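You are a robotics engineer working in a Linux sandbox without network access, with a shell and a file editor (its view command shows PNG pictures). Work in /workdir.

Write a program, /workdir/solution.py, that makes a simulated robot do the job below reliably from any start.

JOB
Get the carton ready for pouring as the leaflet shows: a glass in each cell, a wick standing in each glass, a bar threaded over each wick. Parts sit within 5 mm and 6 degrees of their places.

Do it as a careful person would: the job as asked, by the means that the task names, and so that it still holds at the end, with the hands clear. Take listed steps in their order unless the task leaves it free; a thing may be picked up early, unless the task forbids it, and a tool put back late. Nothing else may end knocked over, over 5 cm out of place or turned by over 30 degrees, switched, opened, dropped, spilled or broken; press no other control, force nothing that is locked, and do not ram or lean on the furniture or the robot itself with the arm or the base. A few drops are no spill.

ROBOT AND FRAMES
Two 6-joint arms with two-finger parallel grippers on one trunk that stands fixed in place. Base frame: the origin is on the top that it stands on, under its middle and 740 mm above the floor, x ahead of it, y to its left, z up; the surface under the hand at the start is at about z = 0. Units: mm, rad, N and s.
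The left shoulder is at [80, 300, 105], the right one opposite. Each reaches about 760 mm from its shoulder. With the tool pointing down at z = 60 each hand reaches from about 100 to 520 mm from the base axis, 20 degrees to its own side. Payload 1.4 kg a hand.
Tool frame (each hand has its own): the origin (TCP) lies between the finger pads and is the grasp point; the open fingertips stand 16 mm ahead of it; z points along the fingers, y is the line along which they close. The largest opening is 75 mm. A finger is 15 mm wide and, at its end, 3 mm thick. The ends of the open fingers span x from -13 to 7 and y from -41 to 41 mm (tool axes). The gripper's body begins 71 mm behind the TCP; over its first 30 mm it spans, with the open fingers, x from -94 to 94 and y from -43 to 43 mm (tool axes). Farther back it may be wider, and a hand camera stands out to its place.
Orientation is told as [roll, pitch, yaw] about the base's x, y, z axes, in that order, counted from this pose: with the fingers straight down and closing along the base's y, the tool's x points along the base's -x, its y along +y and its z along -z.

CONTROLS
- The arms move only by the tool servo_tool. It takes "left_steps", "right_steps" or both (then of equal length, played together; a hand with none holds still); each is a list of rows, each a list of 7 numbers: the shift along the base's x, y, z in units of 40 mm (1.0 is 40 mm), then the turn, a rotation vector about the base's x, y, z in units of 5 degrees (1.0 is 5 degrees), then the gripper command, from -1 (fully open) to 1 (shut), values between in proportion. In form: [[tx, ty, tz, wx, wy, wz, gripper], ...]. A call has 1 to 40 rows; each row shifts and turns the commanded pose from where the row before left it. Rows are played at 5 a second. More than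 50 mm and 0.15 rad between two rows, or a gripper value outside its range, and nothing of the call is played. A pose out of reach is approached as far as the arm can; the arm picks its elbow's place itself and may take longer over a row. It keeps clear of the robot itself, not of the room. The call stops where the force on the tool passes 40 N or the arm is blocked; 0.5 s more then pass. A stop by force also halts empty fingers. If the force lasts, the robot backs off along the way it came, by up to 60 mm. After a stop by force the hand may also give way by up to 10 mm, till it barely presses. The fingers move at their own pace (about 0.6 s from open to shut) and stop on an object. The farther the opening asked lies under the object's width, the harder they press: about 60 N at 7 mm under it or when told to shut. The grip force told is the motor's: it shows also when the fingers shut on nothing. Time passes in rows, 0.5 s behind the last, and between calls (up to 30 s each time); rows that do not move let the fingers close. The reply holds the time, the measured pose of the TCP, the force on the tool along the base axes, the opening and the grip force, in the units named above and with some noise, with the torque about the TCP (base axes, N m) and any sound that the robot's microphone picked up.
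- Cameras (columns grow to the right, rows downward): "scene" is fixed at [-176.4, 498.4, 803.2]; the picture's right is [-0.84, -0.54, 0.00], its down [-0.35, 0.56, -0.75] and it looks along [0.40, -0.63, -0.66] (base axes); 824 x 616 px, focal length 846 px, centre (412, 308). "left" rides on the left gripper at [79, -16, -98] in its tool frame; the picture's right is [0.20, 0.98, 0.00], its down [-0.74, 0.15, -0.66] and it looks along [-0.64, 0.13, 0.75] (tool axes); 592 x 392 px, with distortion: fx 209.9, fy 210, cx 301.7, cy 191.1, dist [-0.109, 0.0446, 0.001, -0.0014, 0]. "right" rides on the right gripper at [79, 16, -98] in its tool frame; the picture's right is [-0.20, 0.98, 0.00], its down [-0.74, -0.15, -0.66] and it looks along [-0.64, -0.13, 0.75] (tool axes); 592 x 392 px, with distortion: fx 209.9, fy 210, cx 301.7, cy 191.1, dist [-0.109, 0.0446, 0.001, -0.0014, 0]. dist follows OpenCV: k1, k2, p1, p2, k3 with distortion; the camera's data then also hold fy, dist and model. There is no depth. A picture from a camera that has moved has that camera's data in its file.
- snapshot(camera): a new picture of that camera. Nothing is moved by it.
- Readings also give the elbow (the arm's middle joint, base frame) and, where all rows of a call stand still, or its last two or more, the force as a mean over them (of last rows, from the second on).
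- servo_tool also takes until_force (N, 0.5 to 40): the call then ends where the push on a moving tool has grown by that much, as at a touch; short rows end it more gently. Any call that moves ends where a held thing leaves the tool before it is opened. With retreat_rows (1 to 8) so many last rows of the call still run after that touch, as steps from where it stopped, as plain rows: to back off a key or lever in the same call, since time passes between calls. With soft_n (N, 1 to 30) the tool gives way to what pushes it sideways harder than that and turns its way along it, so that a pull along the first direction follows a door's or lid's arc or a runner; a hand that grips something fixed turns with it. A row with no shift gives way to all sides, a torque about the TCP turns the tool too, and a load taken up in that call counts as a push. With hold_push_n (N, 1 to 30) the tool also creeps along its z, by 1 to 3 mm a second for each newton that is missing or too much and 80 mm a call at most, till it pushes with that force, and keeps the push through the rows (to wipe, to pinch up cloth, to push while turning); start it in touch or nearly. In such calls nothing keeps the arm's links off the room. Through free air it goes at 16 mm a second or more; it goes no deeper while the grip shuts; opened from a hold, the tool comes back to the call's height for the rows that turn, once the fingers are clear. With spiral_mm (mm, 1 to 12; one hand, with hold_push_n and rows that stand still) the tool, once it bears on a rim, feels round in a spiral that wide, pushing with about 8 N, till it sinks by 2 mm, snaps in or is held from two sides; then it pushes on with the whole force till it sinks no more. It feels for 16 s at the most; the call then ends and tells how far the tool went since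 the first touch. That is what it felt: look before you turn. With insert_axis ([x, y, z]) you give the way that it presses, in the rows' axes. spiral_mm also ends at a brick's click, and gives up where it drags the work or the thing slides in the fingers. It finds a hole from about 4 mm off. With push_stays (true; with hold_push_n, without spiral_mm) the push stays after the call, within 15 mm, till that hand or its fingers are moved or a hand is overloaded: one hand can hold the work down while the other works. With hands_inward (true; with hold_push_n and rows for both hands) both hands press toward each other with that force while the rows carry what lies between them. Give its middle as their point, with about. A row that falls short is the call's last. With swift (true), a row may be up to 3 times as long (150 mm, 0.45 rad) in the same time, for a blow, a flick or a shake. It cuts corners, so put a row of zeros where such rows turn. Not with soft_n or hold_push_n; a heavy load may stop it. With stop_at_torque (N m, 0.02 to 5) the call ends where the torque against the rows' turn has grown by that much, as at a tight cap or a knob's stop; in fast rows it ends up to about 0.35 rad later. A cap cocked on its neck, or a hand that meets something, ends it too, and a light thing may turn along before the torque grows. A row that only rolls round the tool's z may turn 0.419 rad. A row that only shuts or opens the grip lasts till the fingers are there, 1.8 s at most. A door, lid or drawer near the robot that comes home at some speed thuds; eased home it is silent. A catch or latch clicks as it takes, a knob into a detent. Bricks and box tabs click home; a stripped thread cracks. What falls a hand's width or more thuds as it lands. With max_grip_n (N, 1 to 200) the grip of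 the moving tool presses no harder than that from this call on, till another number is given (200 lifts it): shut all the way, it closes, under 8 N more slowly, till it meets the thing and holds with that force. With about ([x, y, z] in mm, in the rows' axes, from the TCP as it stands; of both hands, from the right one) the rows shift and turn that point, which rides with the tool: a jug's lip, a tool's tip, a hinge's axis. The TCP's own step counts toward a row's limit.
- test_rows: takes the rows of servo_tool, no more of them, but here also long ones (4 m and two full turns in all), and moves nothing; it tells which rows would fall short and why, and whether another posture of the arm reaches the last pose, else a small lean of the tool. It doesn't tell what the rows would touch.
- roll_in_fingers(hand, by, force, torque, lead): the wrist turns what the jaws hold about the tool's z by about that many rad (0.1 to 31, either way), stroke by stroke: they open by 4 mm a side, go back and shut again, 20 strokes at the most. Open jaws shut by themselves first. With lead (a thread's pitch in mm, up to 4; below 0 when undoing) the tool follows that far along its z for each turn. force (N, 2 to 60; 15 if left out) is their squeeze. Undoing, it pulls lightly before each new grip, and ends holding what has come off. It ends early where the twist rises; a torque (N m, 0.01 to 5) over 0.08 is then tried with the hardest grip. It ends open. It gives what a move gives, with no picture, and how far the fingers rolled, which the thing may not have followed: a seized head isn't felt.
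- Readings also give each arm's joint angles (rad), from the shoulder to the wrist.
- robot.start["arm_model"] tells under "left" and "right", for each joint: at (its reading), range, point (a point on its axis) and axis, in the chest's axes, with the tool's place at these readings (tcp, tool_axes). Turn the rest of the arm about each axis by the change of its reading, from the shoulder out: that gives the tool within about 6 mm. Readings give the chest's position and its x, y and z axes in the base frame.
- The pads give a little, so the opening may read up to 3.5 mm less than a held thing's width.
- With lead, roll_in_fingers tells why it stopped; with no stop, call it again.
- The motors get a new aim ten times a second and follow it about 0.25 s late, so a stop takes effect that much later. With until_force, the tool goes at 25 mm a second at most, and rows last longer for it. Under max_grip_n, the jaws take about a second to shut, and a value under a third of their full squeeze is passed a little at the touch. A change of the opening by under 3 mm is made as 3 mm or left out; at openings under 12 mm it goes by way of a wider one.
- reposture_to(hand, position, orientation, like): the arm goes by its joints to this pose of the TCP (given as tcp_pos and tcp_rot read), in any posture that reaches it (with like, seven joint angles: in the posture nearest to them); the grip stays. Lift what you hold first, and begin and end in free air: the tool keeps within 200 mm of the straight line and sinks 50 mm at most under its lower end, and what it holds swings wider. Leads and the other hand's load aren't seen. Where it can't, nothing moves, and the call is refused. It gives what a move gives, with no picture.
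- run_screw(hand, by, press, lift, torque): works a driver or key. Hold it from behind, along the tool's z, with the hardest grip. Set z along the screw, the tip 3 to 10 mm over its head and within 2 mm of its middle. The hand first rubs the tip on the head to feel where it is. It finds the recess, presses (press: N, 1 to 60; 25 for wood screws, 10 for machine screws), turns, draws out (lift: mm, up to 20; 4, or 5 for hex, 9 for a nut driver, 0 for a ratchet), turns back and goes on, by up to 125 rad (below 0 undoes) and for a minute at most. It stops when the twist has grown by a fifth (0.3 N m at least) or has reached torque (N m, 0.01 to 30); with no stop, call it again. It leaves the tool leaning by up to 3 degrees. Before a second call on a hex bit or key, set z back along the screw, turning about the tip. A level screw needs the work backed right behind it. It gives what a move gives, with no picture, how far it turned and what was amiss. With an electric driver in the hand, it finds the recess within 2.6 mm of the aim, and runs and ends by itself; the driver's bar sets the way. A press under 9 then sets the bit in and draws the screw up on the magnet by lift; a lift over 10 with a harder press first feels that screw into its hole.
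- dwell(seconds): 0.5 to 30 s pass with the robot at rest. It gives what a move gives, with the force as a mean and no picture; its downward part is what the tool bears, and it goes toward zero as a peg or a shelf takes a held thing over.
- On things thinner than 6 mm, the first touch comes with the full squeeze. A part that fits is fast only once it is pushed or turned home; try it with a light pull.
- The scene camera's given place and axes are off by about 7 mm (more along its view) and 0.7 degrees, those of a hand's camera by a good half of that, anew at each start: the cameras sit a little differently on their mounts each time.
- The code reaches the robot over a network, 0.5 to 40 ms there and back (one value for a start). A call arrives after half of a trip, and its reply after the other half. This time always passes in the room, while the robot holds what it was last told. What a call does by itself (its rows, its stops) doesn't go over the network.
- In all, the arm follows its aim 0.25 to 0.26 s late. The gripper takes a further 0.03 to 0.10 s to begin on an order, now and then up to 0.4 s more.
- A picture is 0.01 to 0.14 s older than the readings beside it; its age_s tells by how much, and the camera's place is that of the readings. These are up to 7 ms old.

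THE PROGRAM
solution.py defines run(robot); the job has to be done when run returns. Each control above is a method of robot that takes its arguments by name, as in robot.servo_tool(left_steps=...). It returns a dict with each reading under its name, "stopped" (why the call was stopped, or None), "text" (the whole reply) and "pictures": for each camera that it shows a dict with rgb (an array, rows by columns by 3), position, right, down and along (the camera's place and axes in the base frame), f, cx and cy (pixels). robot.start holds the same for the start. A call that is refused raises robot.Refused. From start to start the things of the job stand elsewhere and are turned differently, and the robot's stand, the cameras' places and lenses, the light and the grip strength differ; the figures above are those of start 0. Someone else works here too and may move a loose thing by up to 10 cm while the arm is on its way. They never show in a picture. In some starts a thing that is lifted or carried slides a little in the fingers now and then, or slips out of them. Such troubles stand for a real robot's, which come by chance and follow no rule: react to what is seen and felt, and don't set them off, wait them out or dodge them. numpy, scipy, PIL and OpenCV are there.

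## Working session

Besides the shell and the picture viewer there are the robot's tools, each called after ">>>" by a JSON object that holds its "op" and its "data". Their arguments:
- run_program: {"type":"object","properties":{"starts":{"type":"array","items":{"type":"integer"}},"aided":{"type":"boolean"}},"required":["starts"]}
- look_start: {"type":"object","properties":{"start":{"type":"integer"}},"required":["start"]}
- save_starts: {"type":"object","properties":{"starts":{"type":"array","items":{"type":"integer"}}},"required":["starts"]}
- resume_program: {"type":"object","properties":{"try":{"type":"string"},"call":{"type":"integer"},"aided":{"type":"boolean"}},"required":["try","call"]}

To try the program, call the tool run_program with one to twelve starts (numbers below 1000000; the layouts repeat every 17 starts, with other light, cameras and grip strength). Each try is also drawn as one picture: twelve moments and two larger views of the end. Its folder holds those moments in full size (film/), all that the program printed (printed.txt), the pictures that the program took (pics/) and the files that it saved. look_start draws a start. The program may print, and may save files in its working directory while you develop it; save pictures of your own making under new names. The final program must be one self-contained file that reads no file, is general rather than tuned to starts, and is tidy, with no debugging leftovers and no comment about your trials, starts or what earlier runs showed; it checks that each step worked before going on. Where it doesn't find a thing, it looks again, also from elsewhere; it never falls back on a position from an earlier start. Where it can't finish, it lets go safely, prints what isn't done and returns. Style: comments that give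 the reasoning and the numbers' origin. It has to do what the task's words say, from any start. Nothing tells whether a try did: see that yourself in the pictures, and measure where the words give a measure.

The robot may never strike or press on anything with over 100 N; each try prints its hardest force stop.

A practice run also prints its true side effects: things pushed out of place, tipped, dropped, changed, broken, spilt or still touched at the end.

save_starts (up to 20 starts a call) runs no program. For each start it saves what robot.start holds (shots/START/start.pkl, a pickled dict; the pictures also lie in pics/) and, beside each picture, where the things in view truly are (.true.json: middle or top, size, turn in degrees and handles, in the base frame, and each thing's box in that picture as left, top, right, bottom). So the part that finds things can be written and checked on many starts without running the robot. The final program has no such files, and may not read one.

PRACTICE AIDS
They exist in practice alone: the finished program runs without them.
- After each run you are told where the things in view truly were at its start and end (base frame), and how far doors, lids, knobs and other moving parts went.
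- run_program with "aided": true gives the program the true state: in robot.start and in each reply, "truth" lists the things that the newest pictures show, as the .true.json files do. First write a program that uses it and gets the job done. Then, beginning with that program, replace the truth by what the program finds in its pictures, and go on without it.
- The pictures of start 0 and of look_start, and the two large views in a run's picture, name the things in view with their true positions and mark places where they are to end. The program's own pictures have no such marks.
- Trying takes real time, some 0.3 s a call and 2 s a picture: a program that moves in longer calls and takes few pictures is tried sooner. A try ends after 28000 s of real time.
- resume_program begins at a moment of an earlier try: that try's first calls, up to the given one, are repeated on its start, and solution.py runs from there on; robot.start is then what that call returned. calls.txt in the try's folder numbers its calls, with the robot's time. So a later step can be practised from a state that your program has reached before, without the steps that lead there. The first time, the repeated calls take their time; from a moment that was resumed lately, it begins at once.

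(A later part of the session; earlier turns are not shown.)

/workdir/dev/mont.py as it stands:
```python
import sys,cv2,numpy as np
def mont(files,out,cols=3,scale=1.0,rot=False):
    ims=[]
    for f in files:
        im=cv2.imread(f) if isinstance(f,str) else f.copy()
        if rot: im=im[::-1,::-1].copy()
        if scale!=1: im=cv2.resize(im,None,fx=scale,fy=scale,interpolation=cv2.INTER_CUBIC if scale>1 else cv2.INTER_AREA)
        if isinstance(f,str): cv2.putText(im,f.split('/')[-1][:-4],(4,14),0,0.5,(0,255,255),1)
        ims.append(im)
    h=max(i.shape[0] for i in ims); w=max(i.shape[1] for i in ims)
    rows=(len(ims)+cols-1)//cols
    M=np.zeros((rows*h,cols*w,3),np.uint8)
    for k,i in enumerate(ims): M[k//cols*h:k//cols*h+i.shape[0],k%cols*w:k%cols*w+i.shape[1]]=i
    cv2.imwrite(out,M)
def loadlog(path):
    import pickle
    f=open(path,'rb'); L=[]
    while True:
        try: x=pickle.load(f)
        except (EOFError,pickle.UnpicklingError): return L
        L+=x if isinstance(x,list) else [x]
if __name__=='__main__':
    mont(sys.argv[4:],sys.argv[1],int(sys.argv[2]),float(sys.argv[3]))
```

View /workdir/runs/037_start6011/film.png

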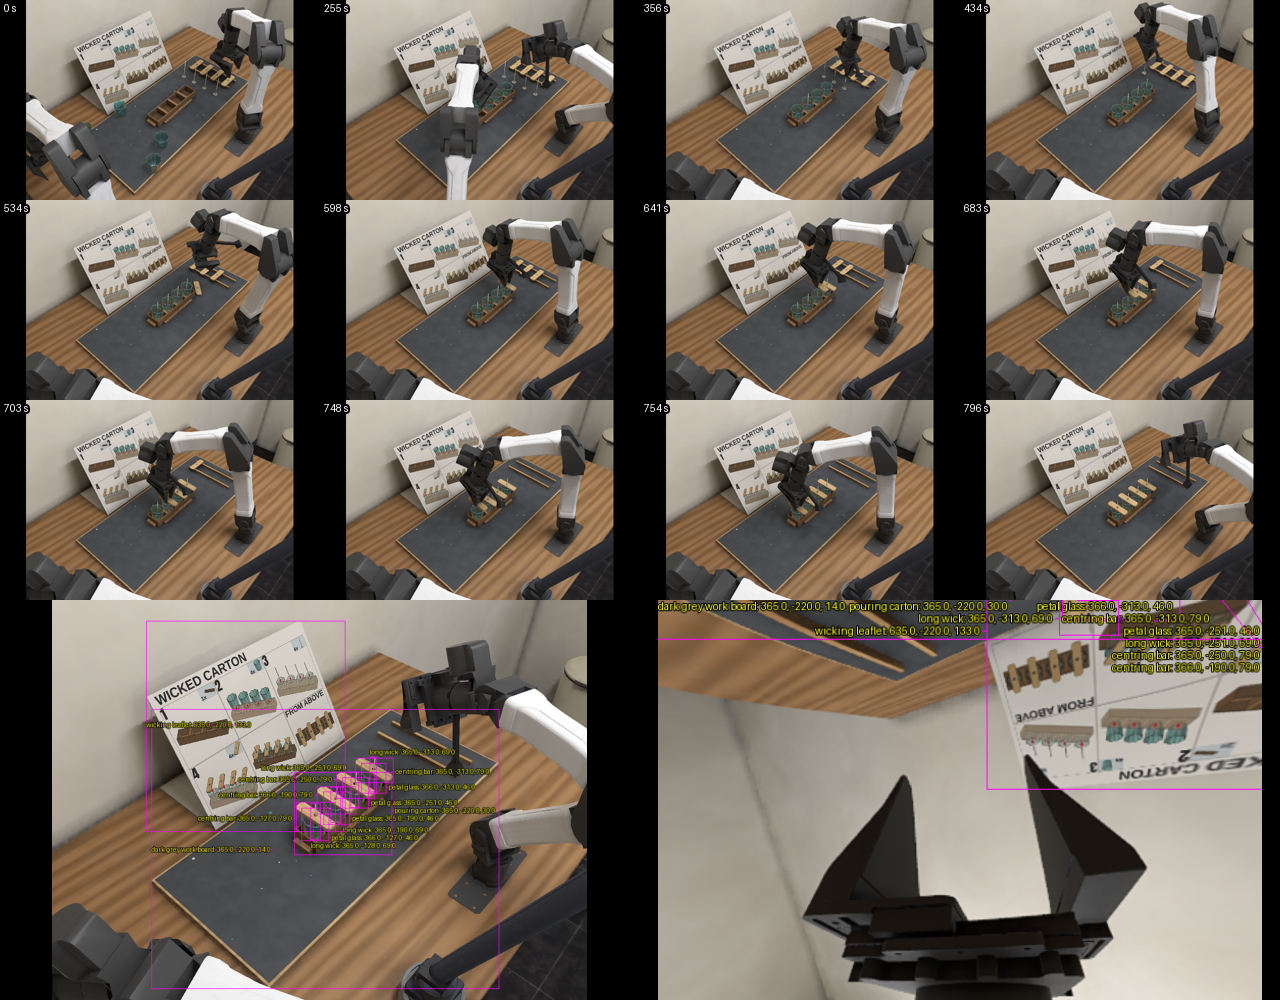

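View /workdir/runs/037_start6008/film.png

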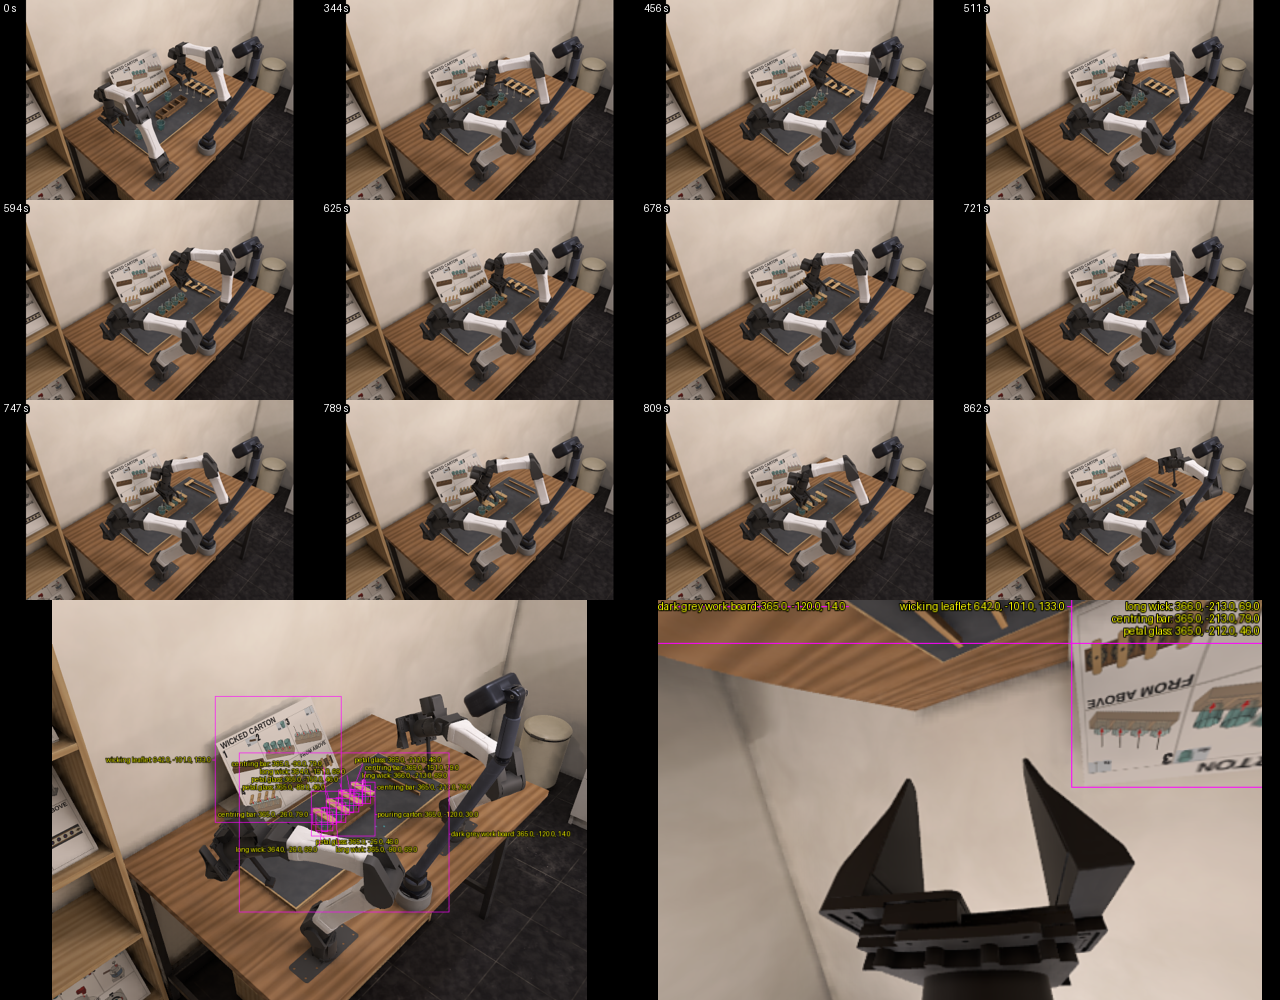

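```bash
cd /workdir && sed -n 1,420p solution.py
```

```text
"""Gets the carton ready for pouring: four glasses, then four wicks, then four bars.

The arms read several millimetres and degrees off, while a bar's hole clears its wick by only
2 mm.  So the hand cameras do the measuring: every picture is located against the edges of the
work board and the carton, and these fixes keep an error model of each arm up to date.  Each part
is then measured where it lies, once more in the fingers, and again where it was put.

Lengths are in mm and angles in rad.  Places are told in the board's frame: the origin is on the
table under the board's middle, x points to the leaflet, y away from the rack of bars, z up.
"""

import contextlib
import copy
import itertools

import cv2
import numpy as np
from scipy.spatial.transform import Rotation

# ------------------------------------------------------------------------------------------------
# Geometry.  A frame is a 4 x 4 matrix; a step is a shift and a rotation vector in outer axes.
# All helpers also take stacks of them.
# ------------------------------------------------------------------------------------------------

X, Y, Z = np.eye(3)


class Trouble(Exception):
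    """A step did not work out; the text tells why."""


def turn(vector):
    vector = np.asarray(vector, float)
    return Rotation.from_rotvec(vector.reshape(-1, 3)).as_matrix().reshape(vector.shape + (3,))


def turn_vector(matrix):
    return Rotation.from_matrix(matrix.reshape(-1, 3, 3)).as_rotvec().reshape(matrix.shape[:-1])


def frame_of(rotation=np.eye(3), place=(0, 0, 0)):
    rotation, place = np.asarray(rotation, float), np.asarray(place, float)
    frame = np.zeros(np.broadcast_shapes(rotation.shape[:-2], place.shape[:-1]) + (4, 4))
    frame[..., :3, :3], frame[..., :3, 3], frame[..., 3, 3] = rotation, place, 1
    return frame


def axes_frame(axes, place):
    """The frame with these three rounded axes, made square again."""
    return frame_of(turn(turn_vector(np.array(axes, float).T)), place)


def spun(angle, place=(0, 0, 0)):
    return frame_of(turn(np.multiply.outer(angle, Z)), place)


def shifted(frame, shift):
    return frame_of(frame[..., :3, :3], frame[..., :3, 3] + shift)


def stepped(frame, step):
    return frame_of(turn(step[..., 3:]) @ frame[..., :3, :3], frame[..., :3, 3] + step[..., :3])


def step_between(start, end):
    spin = turn_vector(end[..., :3, :3] @ np.swapaxes(start[..., :3, :3], -1, -2))
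    return np.concatenate([end[..., :3, 3] - start[..., :3, 3], spin], -1)


def carried(frame, points):
    """Points given in a frame, told in the outer one."""
    return points @ np.swapaxes(frame[..., :3, :3], -1, -2) + frame[..., None, :3, 3]


def inverse(frame):
    return np.linalg.inv(frame)


def length(vectors):
    return np.linalg.norm(vectors, axis=-1)


def unit(vectors):
    return vectors / (length(vectors)[..., None] + 1e-12)


def grid(*ranges):
    return np.stack(np.meshgrid(*ranges, indexing="ij"), -1).reshape(-1, len(ranges)).astype(float)


def ring(radius, z, count):
    angle = np.arange(count) * 2 * np.pi / count
    return np.stack([radius * np.cos(angle), radius * np.sin(angle), z + 0 * angle], -1)


def tilt_of(frame):
    return np.arccos(np.clip(frame[..., 2, 2], -1, 1))


def heading_of(frame):
    return np.arctan2(frame[..., 1, 0], frame[..., 0, 0])


class Solid:
    """A box with these half sizes, or a cone (half height, lower and upper radius) along z.

    A cone with a wall thickness is a tube.
    """

    def __init__(self, frame, size, cone=False, wall=np.inf):
        self.frame, self.size, self.cone, self.wall = frame, np.array(size, float), cone, wall

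    @classmethod
    def between(cls, low, high):
        return cls(frame_of(place=np.add(low, high) / 2), np.subtract(high, low) / 2)

    @property
    def corners(self):
        if self.cone:
            half, lower, upper = self.size
            return carried(self.frame, np.concatenate([ring(lower, -half, 12), ring(upper, half, 12)]))
        return carried(self.frame, grid(*np.outer(self.size, [-1, 1])))

    def distance(self, points):
        local = (points - self.frame[:3, 3]) @ self.frame[:3, :3]
        if self.cone:
            half, lower, upper = self.size
            outside = np.hypot(local[..., 0], local[..., 1]) - np.interp(local[..., 2], [-half, half], [lower, upper])
            beyond = np.stack([np.maximum(outside, -outside - self.wall), np.abs(local[..., 2]) - half], -1)
        else:
            beyond = np.abs(local) - self.size
        return length(np.maximum(beyond, 0)) + np.minimum(beyond.max(-1), 0)

    def hides(self, eye, points):
        """Which of the points lie behind this solid (a cone counts as a cylinder)."""
        start = (eye - self.frame[:3, 3]) @ self.frame[:3, :3]
        ray = (points - eye) @ self.frame[:3, :3] + 1e-9
        if self.cone:
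            half, radius = self.size[0], self.size[1:].max()
            flat = (ray[..., :2] ** 2).sum(-1)
            middle = -(ray[..., :2] @ start[:2]) / flat
            spread = np.sqrt(np.maximum(middle ** 2 - (start[:2] @ start[:2] - radius ** 2) / flat, 0))
            one = np.stack([middle - spread, (-half - start[2]) / ray[..., 2]], -1)
            other = np.stack([middle + spread, (half - start[2]) / ray[..., 2]], -1)
        else:
            one, other = (-self.size - start) / ray, (self.size - start) / ray
        enters, leaves = np.minimum(one, other).max(-1), np.maximum(one, other).min(-1)
        hidden = (enters < leaves) & (enters < 0.997) & (leaves > 0)
        if np.isfinite(self.wall):
            # One can look into a tube by its end.
            hidden &= (one[..., 0] > enters - 1e-9) | (other[..., 0] < np.minimum(leaves + 1e-9, 1))
        return hidden


# ------------------------------------------------------------------------------------------------
# Pictures, and fitting known outlines to them
# ------------------------------------------------------------------------------------------------

class Edges:
    """Points on edges, with the edge's direction and the side on which the channel is higher.

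    In the channel "colour" any change counts.  With ridge, the points lie on a thin line that is
    higher than both of its sides.  A soft edge is known only to so many mm.
    """

    def __init__(self, points, along, high, channel="warm", ridge=False, soft=0):
        self.points = np.asarray(points, float)
        self.along = np.broadcast_to(along, self.points.shape)
        self.high = np.broadcast_to(high, self.points.shape)
        self.kind = self.channel, self.ridge, self.soft = channel, ridge, soft

    @classmethod
    def line(cls, start, end, high, spacing, trim=2.5, **kind):
        start, end = np.array(start, float), np.array(end, float)
        span = length(end - start)
        places = np.linspace(trim, span - trim, max(2, int(span / spacing)))
        return cls(start + np.outer(places, unit(end - start)), unit(end - start), high, **kind)

    @classmethod
    def loop(cls, corners, inward, spacing, **kind):
        """A level polygon, given anticlockwise; inward is 1 if its inside is higher, else -1."""
        corners = np.array(corners, float)
        return cls.join([cls.line(a, b, inward * np.cross(Z, unit(b - a)), spacing, **kind)
                         for a, b in zip(corners, np.roll(corners, -1, 0))])

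    @classmethod
    def join(cls, parts):
        return cls(*(np.concatenate([getattr(part, name) for part in parts])
                     for name in ("points", "along", "high")), *parts[0].kind)

    def placed(self, frame):
        rotation = frame[:3, :3].T
        return Edges(carried(frame, self.points), self.along @ rotation, self.high @ rotation, *self.kind)

    def only(self, keep):
        return Edges(self.points[keep], self.along[keep], self.high[keep], *self.kind)


def rectangle(x0, x1, y0, y1, z):
    return [(x0, y0, z), (x1, y0, z), (x1, y1, z), (x0, y1, z)]


class View:
    """One picture with its camera's frame; `covered` marks the pixels of the camera's own hand."""

    def __init__(self, picture, frame):
        self.rgb = np.asarray(picture["rgb"])
        self.focal = np.array([picture["f"], picture.get("fy", picture["f"])])
        self.centre = np.array([picture["cx"], picture["cy"]])
        self.distortion = np.asarray(picture.get("dist", np.zeros(5)), float)
        self.frame = frame
        self.covered = np.zeros(self.rgb.shape[:2], np.uint8)
        self.channels = {}

    @property
    def eye(self):
        return self.frame[:3, 3]

    def pixels(self, local):
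        """Where points given in the camera's own axes appear; those behind it land far outside."""
        depth = np.maximum(local[..., 2], 1e-3)
        x, y = np.clip(local[..., 0] / depth, -4, 4), np.clip(local[..., 1] / depth, -4, 4)
        x = np.where(local[..., 2] < 10, 4, x)
        k1, k2, p1, p2, k3 = self.distortion
        r2 = x * x + y * y
        gain = 1 + r2 * (k1 + r2 * (k2 + r2 * k3))
        bent = [x * gain + 2 * p1 * x * y + p2 * (r2 + 2 * x * x),
                y * gain + p1 * (r2 + 2 * y * y) + 2 * p2 * x * y]
        return np.stack(bent, -1) * self.focal + self.centre

    def detail(self, points):
        """Pixels per mm at these points."""
        return self.focal[0] / length(points - self.eye)

    def project(self, points):
        return self.pixels((points - self.eye) @ self.frame[:3, :3])

    def sample(self, image, pixels):
        """Bilinear samples of an image, or of the channel with that name."""
        image = self.channels[image] if isinstance(image, str) else image
        count = pixels.size // 2
        # cv2.remap wants a map of under 32767 columns and rows.
        flat = np.zeros((count // 1024 + 1, 1024, 2), np.float32)
        flat.reshape(-1, 2)[:count] = pixels.reshape(-1, 2)
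        values = cv2.remap(image, flat, None, cv2.INTER_LINEAR, borderMode=cv2.BORDER_REPLICATE)
        return values.reshape((-1,) + image.shape[2:])[:count].reshape(pixels.shape[:-1] + image.shape[2:])

    def shows(self, pixels, margin=3):
        height, width = self.covered.shape
        inside = ((pixels >= margin) & (pixels <= [width - 1 - margin, height - 1 - margin])).all(-1)
        return inside & (self.sample(self.covered, pixels) == 0)

    def cover(self, points, margin):
        """Marks the convex outline of these points, widened by so many pixels, as hidden."""
        pixels = np.clip(self.project(points), -2000, 2000)
        outline = cv2.convexHull(np.round(pixels).astype(np.int32))
        cv2.fillConvexPoly(self.covered, outline, 1)
        if margin:
            cv2.polylines(self.covered, [outline], True, 1, 2 * margin)

    def balance(self, grey):
        """Makes the channels, with colours told as multiples of the board's dark grey.

        That takes out exposure and colour cast.  Edges are sought in linear light (gamma 2.2),
        in which the lens's blur does not shift them.
        """
        self.grey = grey
        red, green, blue = np.moveaxis(self.rgb / np.asarray(grey, np.float32), -1, 0).astype(np.float32)
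        total = red + green + blue + 0.3
        wood, teal = (cv2.GaussianBlur(1.5 * excess / total, (0, 0), 0.8) for excess in (red - blue, green - red))

        # Highlights streak a glass; closing the gaps leaves only its outline.
        body = cv2.morphologyEx(teal, cv2.MORPH_CLOSE, cv2.getStructuringElement(cv2.MORPH_ELLIPSE, (7, 7)))

        def thin(image, size):
            return cv2.morphologyEx(image, cv2.MORPH_TOPHAT, np.ones((size, size), np.uint8))

        def likeness(image, low, high, blur):
            return cv2.GaussianBlur(np.clip((image - low) / (high - low), 0, 1), (0, 0), blur)

        self.channels = {
            "warm": (red ** 2.2 - blue ** 2.2) / 2.2,
            "light": ((red + green + blue) / 3) ** 2.2 / 2.2,
            "colour": np.dstack([red, green, blue]) ** 2.2 / 2.2,
            "grey": (red + green + blue) / 3,
            "blue": blue,
            "pale": blue ** 2.2 / 2.2,
            "wood": wood,
            "teal": 4 * np.clip(body, -0.02, 0.07),
            # From 0 to 1, how much a pixel looks like each thing.  Glass reads 0.1 to 0.2 in teal and
            # its rim 0.3 to 0.8 over its sides in blue; a wick reads 1 over its sides; a bar reads 2
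            # to 2.5 in green (1.7 on end), the table 1.5; paper reads 2.5 in blue.
            "glass": likeness(body, 0.02, 0.08, 1),
            "rim": likeness(thin(blue, 5), 0.12, 0.4, 1) * likeness(teal, -0.04, 0.02, 1),
            "wick": likeness(cv2.dilate(thin(np.minimum(red, 2 * blue - red), 9), None), 0.3, 0.7, 0.7),
            "bar": likeness(np.minimum(green, 12 * wood), 1.35, 1.85, 1),
            "paper": likeness(blue, 1.4, 2, 1),
        }

    def measure(self, edges, reach, solids=()):
        """Seeks each visible edge point up to `reach` pixels to either side.

        Returns the points, how many pixels the edge moves per mm that they move, how many pixels
        off it was found, a weight from 0 (no edge there) to 1, and whether it is soft.  For a
        soft edge a "pixel" is as wide as its doubt.
        """
        pixels = self.project(edges.points)
        seen = self.shows(pixels, 4)
        for solid in solids:
            # Teal does not stand out against another glass, so that spoils an edge from behind, too.
            depth = 6 if edges.channel == "teal" and solid.cone else 1
            seen &= ~solid.hides(self.eye, self.eye + depth * (edges.points - self.eye))
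            if edges.channel == "pale" and np.isfinite(solid.wall):
                # The glints on a glass's rim are as pale as a wick, so 3 mm over the rim are left out.
                seen &= ~solid.hides(self.eye - 3 * Z, edges.points - 3 * Z)
            elif edges.channel == "pale" and not solid.cone:
                # The light comes from above, so under a bar a wick is as dark as the glass round it.
                seen &= ~solid.hides(edges.points.mean(0) + 300 * Z, edges.points)
        edges, pixels = edges.only(seen), pixels[seen]
        slope = (self.project(edges.points[:, None] + 0.1 * np.eye(3)) - pixels[:, None]) / 0.1
        along = unit(np.einsum("ni,nij->nj", edges.along, slope))
        across = along[:, ::-1] * [-1, 1]
        across *= np.where(np.einsum("ni,nij,nj->n", edges.high, slope, across) < 0, -1, 1)[:, None]
        slope = np.einsum("nij,nj->ni", slope, across)
        coarse = np.hypot(1, edges.soft * length(slope))[:, None]
        offsets = np.arange(-reach - 2, reach + 2.01, 0.5)
        spots = (pixels[:, None, None] + offsets[:, None, None] * (coarse * across)[:, None, None]
                 + np.array([-1.2, 0, 1.2])[:, None] * along[:, None, None])
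        profile = self.sample(edges.channel, spots).mean(2)
        if edges.channel == "pale":
            # A shaded wick is no paler than a bar behind it, but reads 0.17 in wood against 0.36.
            on_bar = self.sample("bar", pixels - 3 * across) > 0.6
            profile[on_bar] = -5 * self.sample("wood", spots[on_bar]).mean(2)
        if edges.ridge:
            # The bright side of a mere step must not pass for a ridge.
            left, right = profile[:, :-8], profile[:, 8:]
            response = profile[:, 4:-4] - (left + right) / 2 - 0.4 * np.abs(left - right)
        else:
            response = profile[:, 6:-2] - profile[:, 2:-6]
        rising = np.ones(response.shape[:2])
        if response.ndim == 3:
            rising, response = np.sign(response.sum(2)), length(response) / np.sqrt(3)
        offsets = offsets[4:-4]
        best = np.argmax(response * (1 - 0.3 * (offsets / reach) ** 2), 1)
        inner = np.clip(best, 1, len(offsets) - 2)
        before, peak, after = (response[np.arange(len(best)), inner + k] for k in (-1, 0, 1))
        vertex = 0.5 * (before - after) / np.minimum(before - 2 * peak + after, -1e-6)
        # A bright side blooms by about 0.2 px.  The grain makes steps of up to 0.06.
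        bloom = 0 if edges.ridge else 0.2 * rising[np.arange(len(best)), best]
        found = offsets[inner] + 0.5 * np.clip(vertex, -1, 1) + bloom
        weight = np.clip((peak - 0.06) / 0.2, 0, 1) * (best == inner)
        return edges.points, slope / coarse, found, weight, np.full(len(found), edges.soft > 0)


# Neighbouring edge points err alike (bevels, shading), so each counts as 0.6 px off, about three
# times their scatter.
EDGE_ERROR = 0.6


class Fit:
    """The frame that brings outlines and pictures together, kept near an expected frame.

    `observe(frame, reach)` gives a list of View.measure results; `spread` is the covariance of
    the step from the expected frame.  With camera, the frame is the viewer's and the edges stand
    still.  `share` is the part of the visible outline that was found in its place; `merit`, also
    from 0 to 1, weighs in how clearly and how closely it was.
    """

    def __init__(self, observe, expected, spread, reaches, start=None, camera=False):
        self.frame = expected if start is None else start
        prior = np.linalg.inv(spread)
        for reach in reaches:
            points, slope, found, strength, soft = map(np.concatenate, zip(*observe(self.frame, reach)))
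            effect = np.hstack([slope, np.cross(points - self.frame[:3, 3], slope)]) * (-1 if camera else 1)
            pull = prior @ step_between(self.frame, expected)
            step = np.zeros(6)
            for scale in np.maximum(reach / np.array([1, 1.7, 3, 5]), 0.6):
                weight = strength / (1 + ((found - effect @ step) / scale) ** 2) ** 2 / EDGE_ERROR ** 2
                self.information = effect.T @ (weight[:, None] * effect)
                step = np.linalg.solve(self.information + prior, effect.T @ (weight * found) + pull)
            self.frame = stepped(self.frame, step)
        rest = found - effect @ step
        there = (np.abs(rest) < 1) & (strength > 0.2)
        self.count = there.sum()
        self.share = max(there[~soft].sum() / max((~soft).sum(), 10), 0.8 * there[soft].sum() / max(soft.sum(), 16))
        self.size = max(len(rest), 10)
        self.merit = np.sum(np.minimum(2 * strength, 1) / (1 + (rest / 0.7) ** 2)) / self.size
        self.spread = np.linalg.inv(self.information + prior)
        # What the pictures say by themselves; the weak extra term keeps unseen directions still.
        self.scatter = np.linalg.inv(self.information + np.diag([1e-3] * 3 + [10] * 3))
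        self.unbiased = stepped(self.frame, self.scatter @ effect.T @ (weight * rest))


def spread_of(shift, spin, rotation=np.eye(3), lever=np.zeros(3)):
    """The covariance of a step with these standard deviations along and about the given axes.

    The lever leads from the point about which it turns to the frame that makes the step.
    """
    effect = np.kron(np.eye(2), rotation)
    effect[:3, 3:] = np.cross(rotation.T, lever).T
    deviations = np.concatenate([np.broadcast_to(shift, 3), np.broadcast_to(spin, 3)])
    return effect @ np.diag(deviations ** 2.0) @ effect.T


def climb(score, spread, rounds=6, count=300):
    """The step that scores best, by drawing steps and narrowing in on the best tenth of them."""
    chance = np.random.default_rng(0)
    prior, middle = np.linalg.inv(spread), np.zeros(len(spread))
    for _ in range(rounds):
        steps = chance.multivariate_normal(middle, spread, count, method="cholesky")
        merit = score(steps) - 0.5 * np.einsum("ni,ij,nj->n", steps, prior, steps)
        best = steps[np.argsort(-merit)[:count // 10]]
        middle, spread = best.mean(0), np.cov(best.T) + 0.15 * spread
    return middle


# ------------------------------------------------------------------------------------------------
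# The work board and what is fixed on it.  Sizes were measured in the hand cameras' pictures;
# outlines are those of the flat top faces, which bevels make up to 0.8 mm smaller.
# ------------------------------------------------------------------------------------------------
```

>>> {"op": "run_program", "data": {"starts": [6012,6013,6014,6015,6016], "aided": false}}

```text
start 6012: the program ran to its end; ended at 883 s after 607 calls; force stops 0; side effects: none; picture: runs/038_start6012/film.png
truly, at the start (base frame, mm): petal glass middle [160.0, 45.0, 43.0], turned -34.0 degrees; long wick middle [225.0, -415.0, 59.0], turned -90.0 degrees; centring bar middle [225.0, -515.0, 28.0], turned -90.0 degrees; petal glass middle [189.0, -94.0, 43.0], turned 32.0 degrees; long wick middle [285.0, -415.0, 59.0], turned -90.0 degrees; centring bar middle [285.0, -515.0, 28.0], turned -90.0 degrees; petal glass middle [535.0, 40.0, 21.0], turned -93.0 degrees; long wick middle [345.0, -415.0, 59.0], turned -90.0 degrees; centring bar middle [345.0, -515.0, 28.0], turned -90.0 degrees; petal glass middle [395.0, -328.0, 43.0], turned -142.0 degrees; long wick middle [405.0, -415.0, 59.0], turned -90.0 degrees; centring bar middle [405.0, -515.0, 28.0], turned -90.0 degrees; pouring carton middle [315.0, -220.0, 30.0], turned -90.0 degrees; dark grey work board middle [315.0, -220.0, 14.0], turned -90.0 degrees
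truly, at the end (base frame, mm): petal glass middle [314.0, -189.0, 46.0], turned -45.0 degrees; long wick middle [314.0, -190.0, 69.0], turned -34.0 degrees; centring bar middle [315.0, -251.0, 79.0], turned 0.0 degrees; petal glass middle [315.0, -313.0, 46.0], turned -44.0 degrees; long wick middle [315.0, -251.0, 69.0], turned -61.0 degrees; centring bar middle [315.0, -189.0, 79.0], turned 0.0 degrees; petal glass middle [315.0, -251.0, 46.0], turned -135.0 degrees; long wick middle [315.0, -315.0, 69.0], turned -80.0 degrees; centring bar middle [315.0, -128.0, 79.0], turned 0.0 degrees; petal glass middle [315.0, -127.0, 46.0], turned -45.0 degrees; long wick middle [315.0, -128.0, 69.0], turned -43.0 degrees; centring bar middle [315.0, -313.0, 79.0], turned 0.0 degrees; pouring carton middle [315.0, -220.0, 30.0], turned -90.0 degrees; dark grey work board middle [315.0, -220.0, 14.0], turned -90.0 degrees; wicking leaflet middle [593.0, -238.0, 133.0], turned -90.0 degrees; mould leaflet middle [569.0, 710.0, 403.0], turned -90.0 degrees
The carton is ready.

start 6013: the program ran to its end; ended at 787 s after 529 calls; force stops 0; side effects: none; picture: runs/038_start6013/film.png
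truly, at the start (base frame, mm): petal glass middle [226.0, 187.0, 43.0], turned 150.0 degrees; long wick middle [275.0, -315.0, 59.0], turned -90.0 degrees; centring bar middle [275.0, -415.0, 28.0], turned -90.0 degrees; petal glass middle [266.0, -92.0, 43.0], turned 178.0 degrees; long wick middle [335.0, -315.0, 59.0], turned -90.0 degrees; centring bar middle [335.0, -415.0, 28.0], turned -90.0 degrees; petal glass middle [503.0, 184.0, 43.0], turned -166.0 degrees; long wick middle [395.0, -315.0, 59.0], turned -90.0 degrees; centring bar middle [395.0, -415.0, 28.0], turned -90.0 degrees; petal glass middle [444.0, -164.0, 43.0], turned 33.0 degrees; long wick middle [455.0, -315.0, 59.0], turned -90.0 degrees; centring bar middle [455.0, -415.0, 28.0], turned -90.0 degrees; pouring carton middle [365.0, -120.0, 30.0], turned -90.0 degrees; dark grey work board middle [365.0, -120.0, 14.0], turned -90.0 degrees; wicking leaflet middle [638.0, -129.0, 133.0], turned -90.0 degrees
truly, at the end (base frame, mm): petal glass middle [365.0, -89.0, 46.0], turned -180.0 degrees; long wick middle [364.0, -151.0, 69.0], turned -61.0 degrees; centring bar middle [365.0, -213.0, 79.0], turned 0.0 degrees; petal glass middle [366.0, -213.0, 46.0], turned -45.0 degrees; long wick middle [365.0, -213.0, 69.0], turned -71.0 degrees; centring bar middle [365.0, -152.0, 79.0], turned 0.0 degrees; petal glass middle [365.0, -28.0, 46.0], turned 135.0 degrees; long wick middle [365.0, -89.0, 69.0], turned -49.0 degrees; centring bar middle [365.0, -89.0, 79.0], turned 0.0 degrees; petal glass middle [365.0, -152.0, 46.0], turned 135.0 degrees; long wick middle [365.0, -28.0, 69.0], turned -53.0 degrees; centring bar middle [365.0, -28.0, 79.0], turned 1.0 degrees; pouring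 carton middle [365.0, -120.0, 30.0], turned -90.0 degrees; dark grey work board middle [365.0, -120.0, 14.0], turned -90.0 degrees; wicking leaflet middle [638.0, -129.0, 133.0], turned -90.0 degrees
A step failed: the glass is not where it should be
The carton is ready.

start 6014: the program ran to its end; ended at 913 s after 645 calls; force stops 0; side effects: none; picture: runs/038_start6014/film.png
truly, at the start (base frame, mm): petal glass middle [152.0, 5.0, 21.0], turned 150.0 degrees; long wick middle [275.0, -315.0, 59.0], turned -90.0 degrees; centring bar middle [275.0, -415.0, 28.0], turned -90.0 degrees; petal glass middle [249.0, -79.0, 43.0], turned 163.0 degrees; long wick middle [335.0, -315.0, 59.0], turned -90.0 degrees; centring bar middle [335.0, -415.0, 28.0], turned -90.0 degrees; petal glass middle [449.0, 180.0, 43.0], turned -109.0 degrees; long wick middle [395.0, -315.0, 59.0], turned -90.0 degrees; centring bar middle [395.0, -415.0, 28.0], turned -90.0 degrees; petal glass middle [466.0, 17.0, 43.0], turned 151.0 degrees; long wick middle [455.0, -315.0, 59.0], turned -90.0 degrees; centring bar middle [455.0, -415.0, 28.0], turned -90.0 degrees; pouring carton middle [365.0, -120.0, 30.0], turned -90.0 degrees; dark grey work board middle [365.0, -120.0, 14.0], turned -90.0 degrees; wicking leaflet middle [640.0, -138.0, 133.0], turned -89.0 degrees
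truly, at the end (base frame, mm): petal glass middle [365.0, -150.0, 46.0], turned -44.0 degrees; long wick middle [364.0, -212.0, 69.0], turned -80.0 degrees; centring bar middle [365.0, -213.0, 79.0], turned 1.0 degrees; petal glass middle [365.0, -212.0, 46.0], turned -134.0 degrees; long wick middle [365.0, -151.0, 69.0], turned -52.0 degrees; centring bar middle [365.0, -151.0, 79.0], turned 0.0 degrees; petal glass middle [365.0, -89.0, 46.0], turned 180.0 degrees; long wick middle [366.0, -90.0, 69.0], turned -54.0 degrees; centring bar middle [366.0, -90.0, 79.0], turned 0.0 degrees; petal glass middle [364.0, -26.0, 46.0], turned 135.0 degrees; long wick middle [364.0, -27.0, 69.0], turned -56.0 degrees; centring bar middle [365.0, -27.0, 79.0], turned 0.0 degrees; pouring carton middle [365.0, -120.0, 29.0], turned -90.0 degrees; dark grey work board middle [365.0, -120.0, 14.0], turned -90.0 degrees; wicking leaflet middle [640.0, -138.0, 133.0], turned -89.0 degrees
The carton is ready.

start 6015: the program ran to its end; ended at 790 s after 548 calls; force stops 0; side effects: none; picture: runs/038_start6015/film.png
truly, at the start (base frame, mm): petal glass middle [201.0, 35.0, 43.0], turned 103.0 degrees; long wick middle [225.0, -415.0, 59.0], turned -90.0 degrees; centring bar middle [225.0, -515.0, 28.0], turned -90.0 degrees; petal glass middle [198.0, -114.0, 43.0], turned -67.0 degrees; long wick middle [285.0, -415.0, 59.0], turned -90.0 degrees; centring bar middle [285.0, -515.0, 28.0], turned -90.0 degrees; petal glass middle [339.0, 228.0, 21.0], turned -6.0 degrees; long wick middle [345.0, -415.0, 59.0], turned -90.0 degrees; centring bar middle [345.0, -515.0, 28.0], turned -90.0 degrees; petal glass middle [399.0, -27.0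, 43.0], turned 101.0 degrees; long wick middle [405.0, -415.0, 59.0], turned -90.0 degrees; centring bar middle [405.0, -515.0, 28.0], turned -90.0 degrees; pouring carton middle [315.0, -220.0, 30.0], turned -90.0 degrees; dark grey work board middle [315.0, -220.0, 14.0], turned -90.0 degrees; wicking leaflet middle [585.0, -220.0, 133.0], turned -90.0 degrees
truly, at the end (base frame, mm): petal glass middle [315.0, -189.0, 46.0], turned 135.0 degrees; long wick middle [314.0, -314.0, 69.0], turned -68.0 degrees; centring bar middle [314.0, -251.0, 79.0], turned 0.0 degrees; petal glass middle [315.0, -127.0, 46.0], turned 1.0 degrees; long wick middle [315.0, -189.0, 69.0], turned -56.0 degrees; centring bar middle [316.0, -190.0, 79.0], turned -1.0 degrees; petal glass middle [314.0, -313.0, 46.0], turned -45.0 degrees; long wick middle [314.0, -250.0, 69.0], turned -55.0 degrees; centring bar middle [315.0, -313.0, 79.0], turned 1.0 degrees; petal glass middle [315.0, -251.0, 46.0], turned -134.0 degrees; long wick middle [315.0, -127.0, 69.0], turned -39.0 degrees; centring bar middle [315.0, -127.0, 79.0], turned 0.0 degrees; pouring carton middle [315.0, -220.0, 30.0], turned -90.0 degrees; dark grey work board middle [315.0, -220.0, 14.0], turned -90.0 degrees; wicking leaflet middle [585.0, -220.0, 133.0], turned -90.0 degrees
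The carton is ready.

start 6016: the program ran to its end; ended at 741 s after 532 calls; force stops 0; side effects: none; picture: runs/038_start6016/film.png
truly, at the start (base frame, mm): petal glass middle [339.0, 198.0, 43.0], turned -64.0 degrees; long wick middle [275.0, -315.0, 59.0], turned -90.0 degrees; centring bar middle [275.0, -415.0, 28.0], turned -90.0 degrees; petal glass middle [209.0, -190.0, 43.0], turned 16.0 degrees; long wick middle [335.0, -315.0, 59.0], turned -90.0 degrees; centring bar middle [335.0, -415.0, 28.0], turned -90.0 degrees; petal glass middle [505.0, 232.0, 43.0], turned 49.0 degrees; long wick middle [395.0, -315.0, 59.0], turned -90.0 degrees; centring bar middle [395.0, -415.0, 28.0], turned -90.0 degrees; petal glass middle [477.0, -47.0, 43.0], turned 170.0 degrees; long wick middle [455.0, -315.0, 59.0], turned -90.0 degrees; centring bar middle [455.0, -415.0, 28.0], turned -90.0 degrees; pouring carton middle [365.0, -120.0, 30.0], turned -90.0 degrees; dark grey work board middle [365.0, -120.0, 14.0], turned -90.0 degrees; wicking leaflet middle [635.0, -120.0, 133.0], turned -90.0 degrees
truly, at the end (base frame, mm): petal glass middle [365.0, -89.0, 46.0], turned -134.0 degrees; long wick middle [365.0, -213.0, 69.0], turned -66.0 degrees; centring bar middle [364.0, -213.0, 79.0], turned 0.0 degrees; petal glass middle [364.0, -213.0, 46.0], turned 90.0 degrees; long wick middle [366.0, -152.0, 69.0], turned -63.0 degrees; centring bar middle [365.0, -152.0, 79.0], turned 0.0 degrees; petal glass middle [365.0, -152.0, 46.0], turned 0.0 degrees; long wick middle [366.0, -90.0, 69.0], turned -55.0 degrees; centring bar middle [366.0, -90.0, 79.0], turned 0.0 degrees; petal glass middle [365.0, -28.0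, 46.0], turned -135.0 degrees; long wick middle [365.0, -28.0, 69.0], turned -50.0 degrees; centring bar middle [365.0, -28.0, 79.0], turned 0.0 degrees; pouring carton middle [365.0, -120.0, 30.0], turned -90.0 degrees; dark grey work board middle [365.0, -120.0, 14.0], turned -90.0 degrees; wicking leaflet middle [635.0, -120.0, 133.0], turned -90.0 degrees
The carton is ready.
```

```bash
cd /workdir && ls runs/037_start6008/pics/*.png | xargs -n1 basename | awk -F_ '$1<=260' | tr '\n' ' '; sed -n 420,1000p solution.py | head -0
```

```text
000_left.png 000_right.png 000_scene.png 004_left.png 006_left.png 009_left.png 011_left.png 013_left.png 016_left.png 018_left.png 021_left.png 025_right.png 028_right.png 030_right.png 033_right.png 035_right.png 038_right.png 040_right.png 043_right.png 044_scene.png 047_right.png 050_right.png 053_right.png 058_right.png 059_scene.png 062_right.png 063_scene.png 064_right.png 065_scene.png 067_right.png 068_scene.png 069_right.png 070_scene.png 076_right.png 077_scene.png 079_right.png 080_scene.png 083_right.png 087_right.png 089_right.png 093_right.png 097_right.png 098_scene.png 100_right.png 101_scene.png 102_right.png 103_scene.png 106_right.png 107_scene.png 108_right.png 109_scene.png 113_right.png 114_scene.png 116_right.png 117_scene.png 120_right.png 124_left.png 128_left.png 130_left.png 132_left.png 135_left.png 136_scene.png 139_left.png 141_left.png 150_left.png 154_left.png 155_scene.png 157_left.png 158_scene.png 159_left.png 160_scene.png 161_left.png 162_scene.png 170_left.png 171_scene.png 178_left.png 179_scene.png 181_left.png 182_scene.png 185_left.png 189_left.png 192_left.png 194_left.png 198_left.png 199_scene.png 201_left.png 202_scene.png 203_left.png 204_scene.png 209_left.png 210_scene.png 211_left.png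 212_scene.png 218_left.png 219_scene.png 221_left.png 222_scene.png 225_left.png 229_right.png 232_right.png 235_right.png 239_right.png 240_scene.png 242_right.png 243_scene.png 244_right.png 245_scene.png 247_right.png 248_scene.png 249_right.png 250_scene.png 254_right.png 255_scene.png 258_right.png 259_scene.png 
```

```bash
cd /workdir && for d in runs/036_start6000 runs/037_start6011 runs/038_start6016; do cmp solution.py $d/solution.py && echo same; done; cp solution.py dev/final_036.py; rm -rf dev/src_036; cp -r src dev/src_036; grep -n -i -E "open\(|pickle|truth|imwrite|\.save\(|trial|start [0-9]|debug|TODO" solution.py; grep -n "print(" solution.py; for d in runs/03[678]_*; do echo "$d: $(tr '\n' '|' < $d/printed.txt | cut -c1-160)"; done; ls runs/038_start6013/pics/*.png | xargs -n1 basename | awk -F_ '$1<=200' | tr '\n' ' '
```

```text
same
same
same
2133:                print("A step failed:", trouble)
2159:                print(f"Not done: cell {number} from the rack has no well placed {', '.join(lacking)}.")
2161:            print("The carton is ready.")
2171:        print("Giving up:", trouble)
2175:        print("Not done: nothing has been moved.")
runs/036_start6000: The carton is ready.|
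runs/036_start6001: A step failed: the right arm stopped in row 8 (right hand): the held thing left the tool; the commanded pose is now the measured one|The carton is ready.|
runs/036_start6002: The carton is ready.|
runs/036_start6003: The carton is ready.|
runs/036_start6004: The carton is ready.|
runs/036_start6005: The carton is ready.|
runs/037_start6006: The carton is ready.|
runs/037_start6007: The carton is ready.|
runs/037_start6008: A step failed: the glass is not where it should be|The carton is ready.|
runs/037_start6009: The carton is ready.|
runs/037_start6010: The carton is ready.|
runs/037_start6011: A step failed: the right arm stopped in row 13 (right hand): the held thing left the tool; the commanded pose is now the measured one|The carton is ready.|
runs/038_start6012: The carton is ready.|
runs/038_start6013: A step failed: the glass is not where it should be|The carton is ready.|
runs/038_start6014: The carton is ready.|
runs/038_start6015: The carton is ready.|
runs/038_start6016: The carton is ready.|
000_left.png 000_right.png 000_scene.png 004_left.png 007_left.png 009_left.png 012_left.png 014_left.png 017_left.png 019_left.png 022_left.png 026_right.png 029_right.png 031_right.png 034_right.png 036_right.png 039_right.png 042_right.png 044_right.png 045_scene.png 048_right.png 050_right.png 054_right.png 059_right.png 060_scene.png 064_right.png 065_scene.png 066_right.png 067_scene.png 068_right.png 069_scene.png 075_right.png 076_scene.png 078_right.png 079_scene.png 082_right.png 086_right.png 090_right.png 095_right.png 099_right.png 100_scene.png 102_right.png 103_scene.png 104_right.png 105_scene.png 107_right.png 108_scene.png 109_right.png 110_scene.png 114_right.png 115_scene.png 117_right.png 118_scene.png 121_right.png 125_left.png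 131_left.png 133_left.png 136_left.png 138_left.png 139_scene.png 144_right.png 147_right.png 153_right.png 157_right.png 158_scene.png 160_right.png 161_scene.png 162_right.png 163_scene.png 165_right.png 166_scene.png 167_right.png 168_scene.png 172_right.png 173_scene.png 178_right.png 179_scene.png 181_right.png 182_scene.png 185_right.png 189_left.png 194_left.png 197_left.png 
```

```bash
cd /workdir && P=runs/037_start6008/pics; python3 dev/mont.py /tmp/m.png 4 0.65 $P/013_left.png $P/016_left.png $P/018_left.png $P/021_left.png $P/124_left.png $P/128_left.png $P/130_left.png $P/132_left.png $P/135_left.png $P/139_left.png $P/141_left.png $P/150_left.png; python3 - <<'E'
import cv2,numpy as np
P='/workdir/runs/037_start6008/pics/'
ims=[cv2.resize(cv2.imread(P+n+'_scene.png')[150:480,180:600],None,fx=1.2,fy=1.2) for n in ('000','044','117','136','155','182')]
cv2.imwrite('/tmp/m2.png',np.vstack([np.hstack(ims[:3]),np.hstack(ims[3:])]))
E
```

```text
(no output)
```

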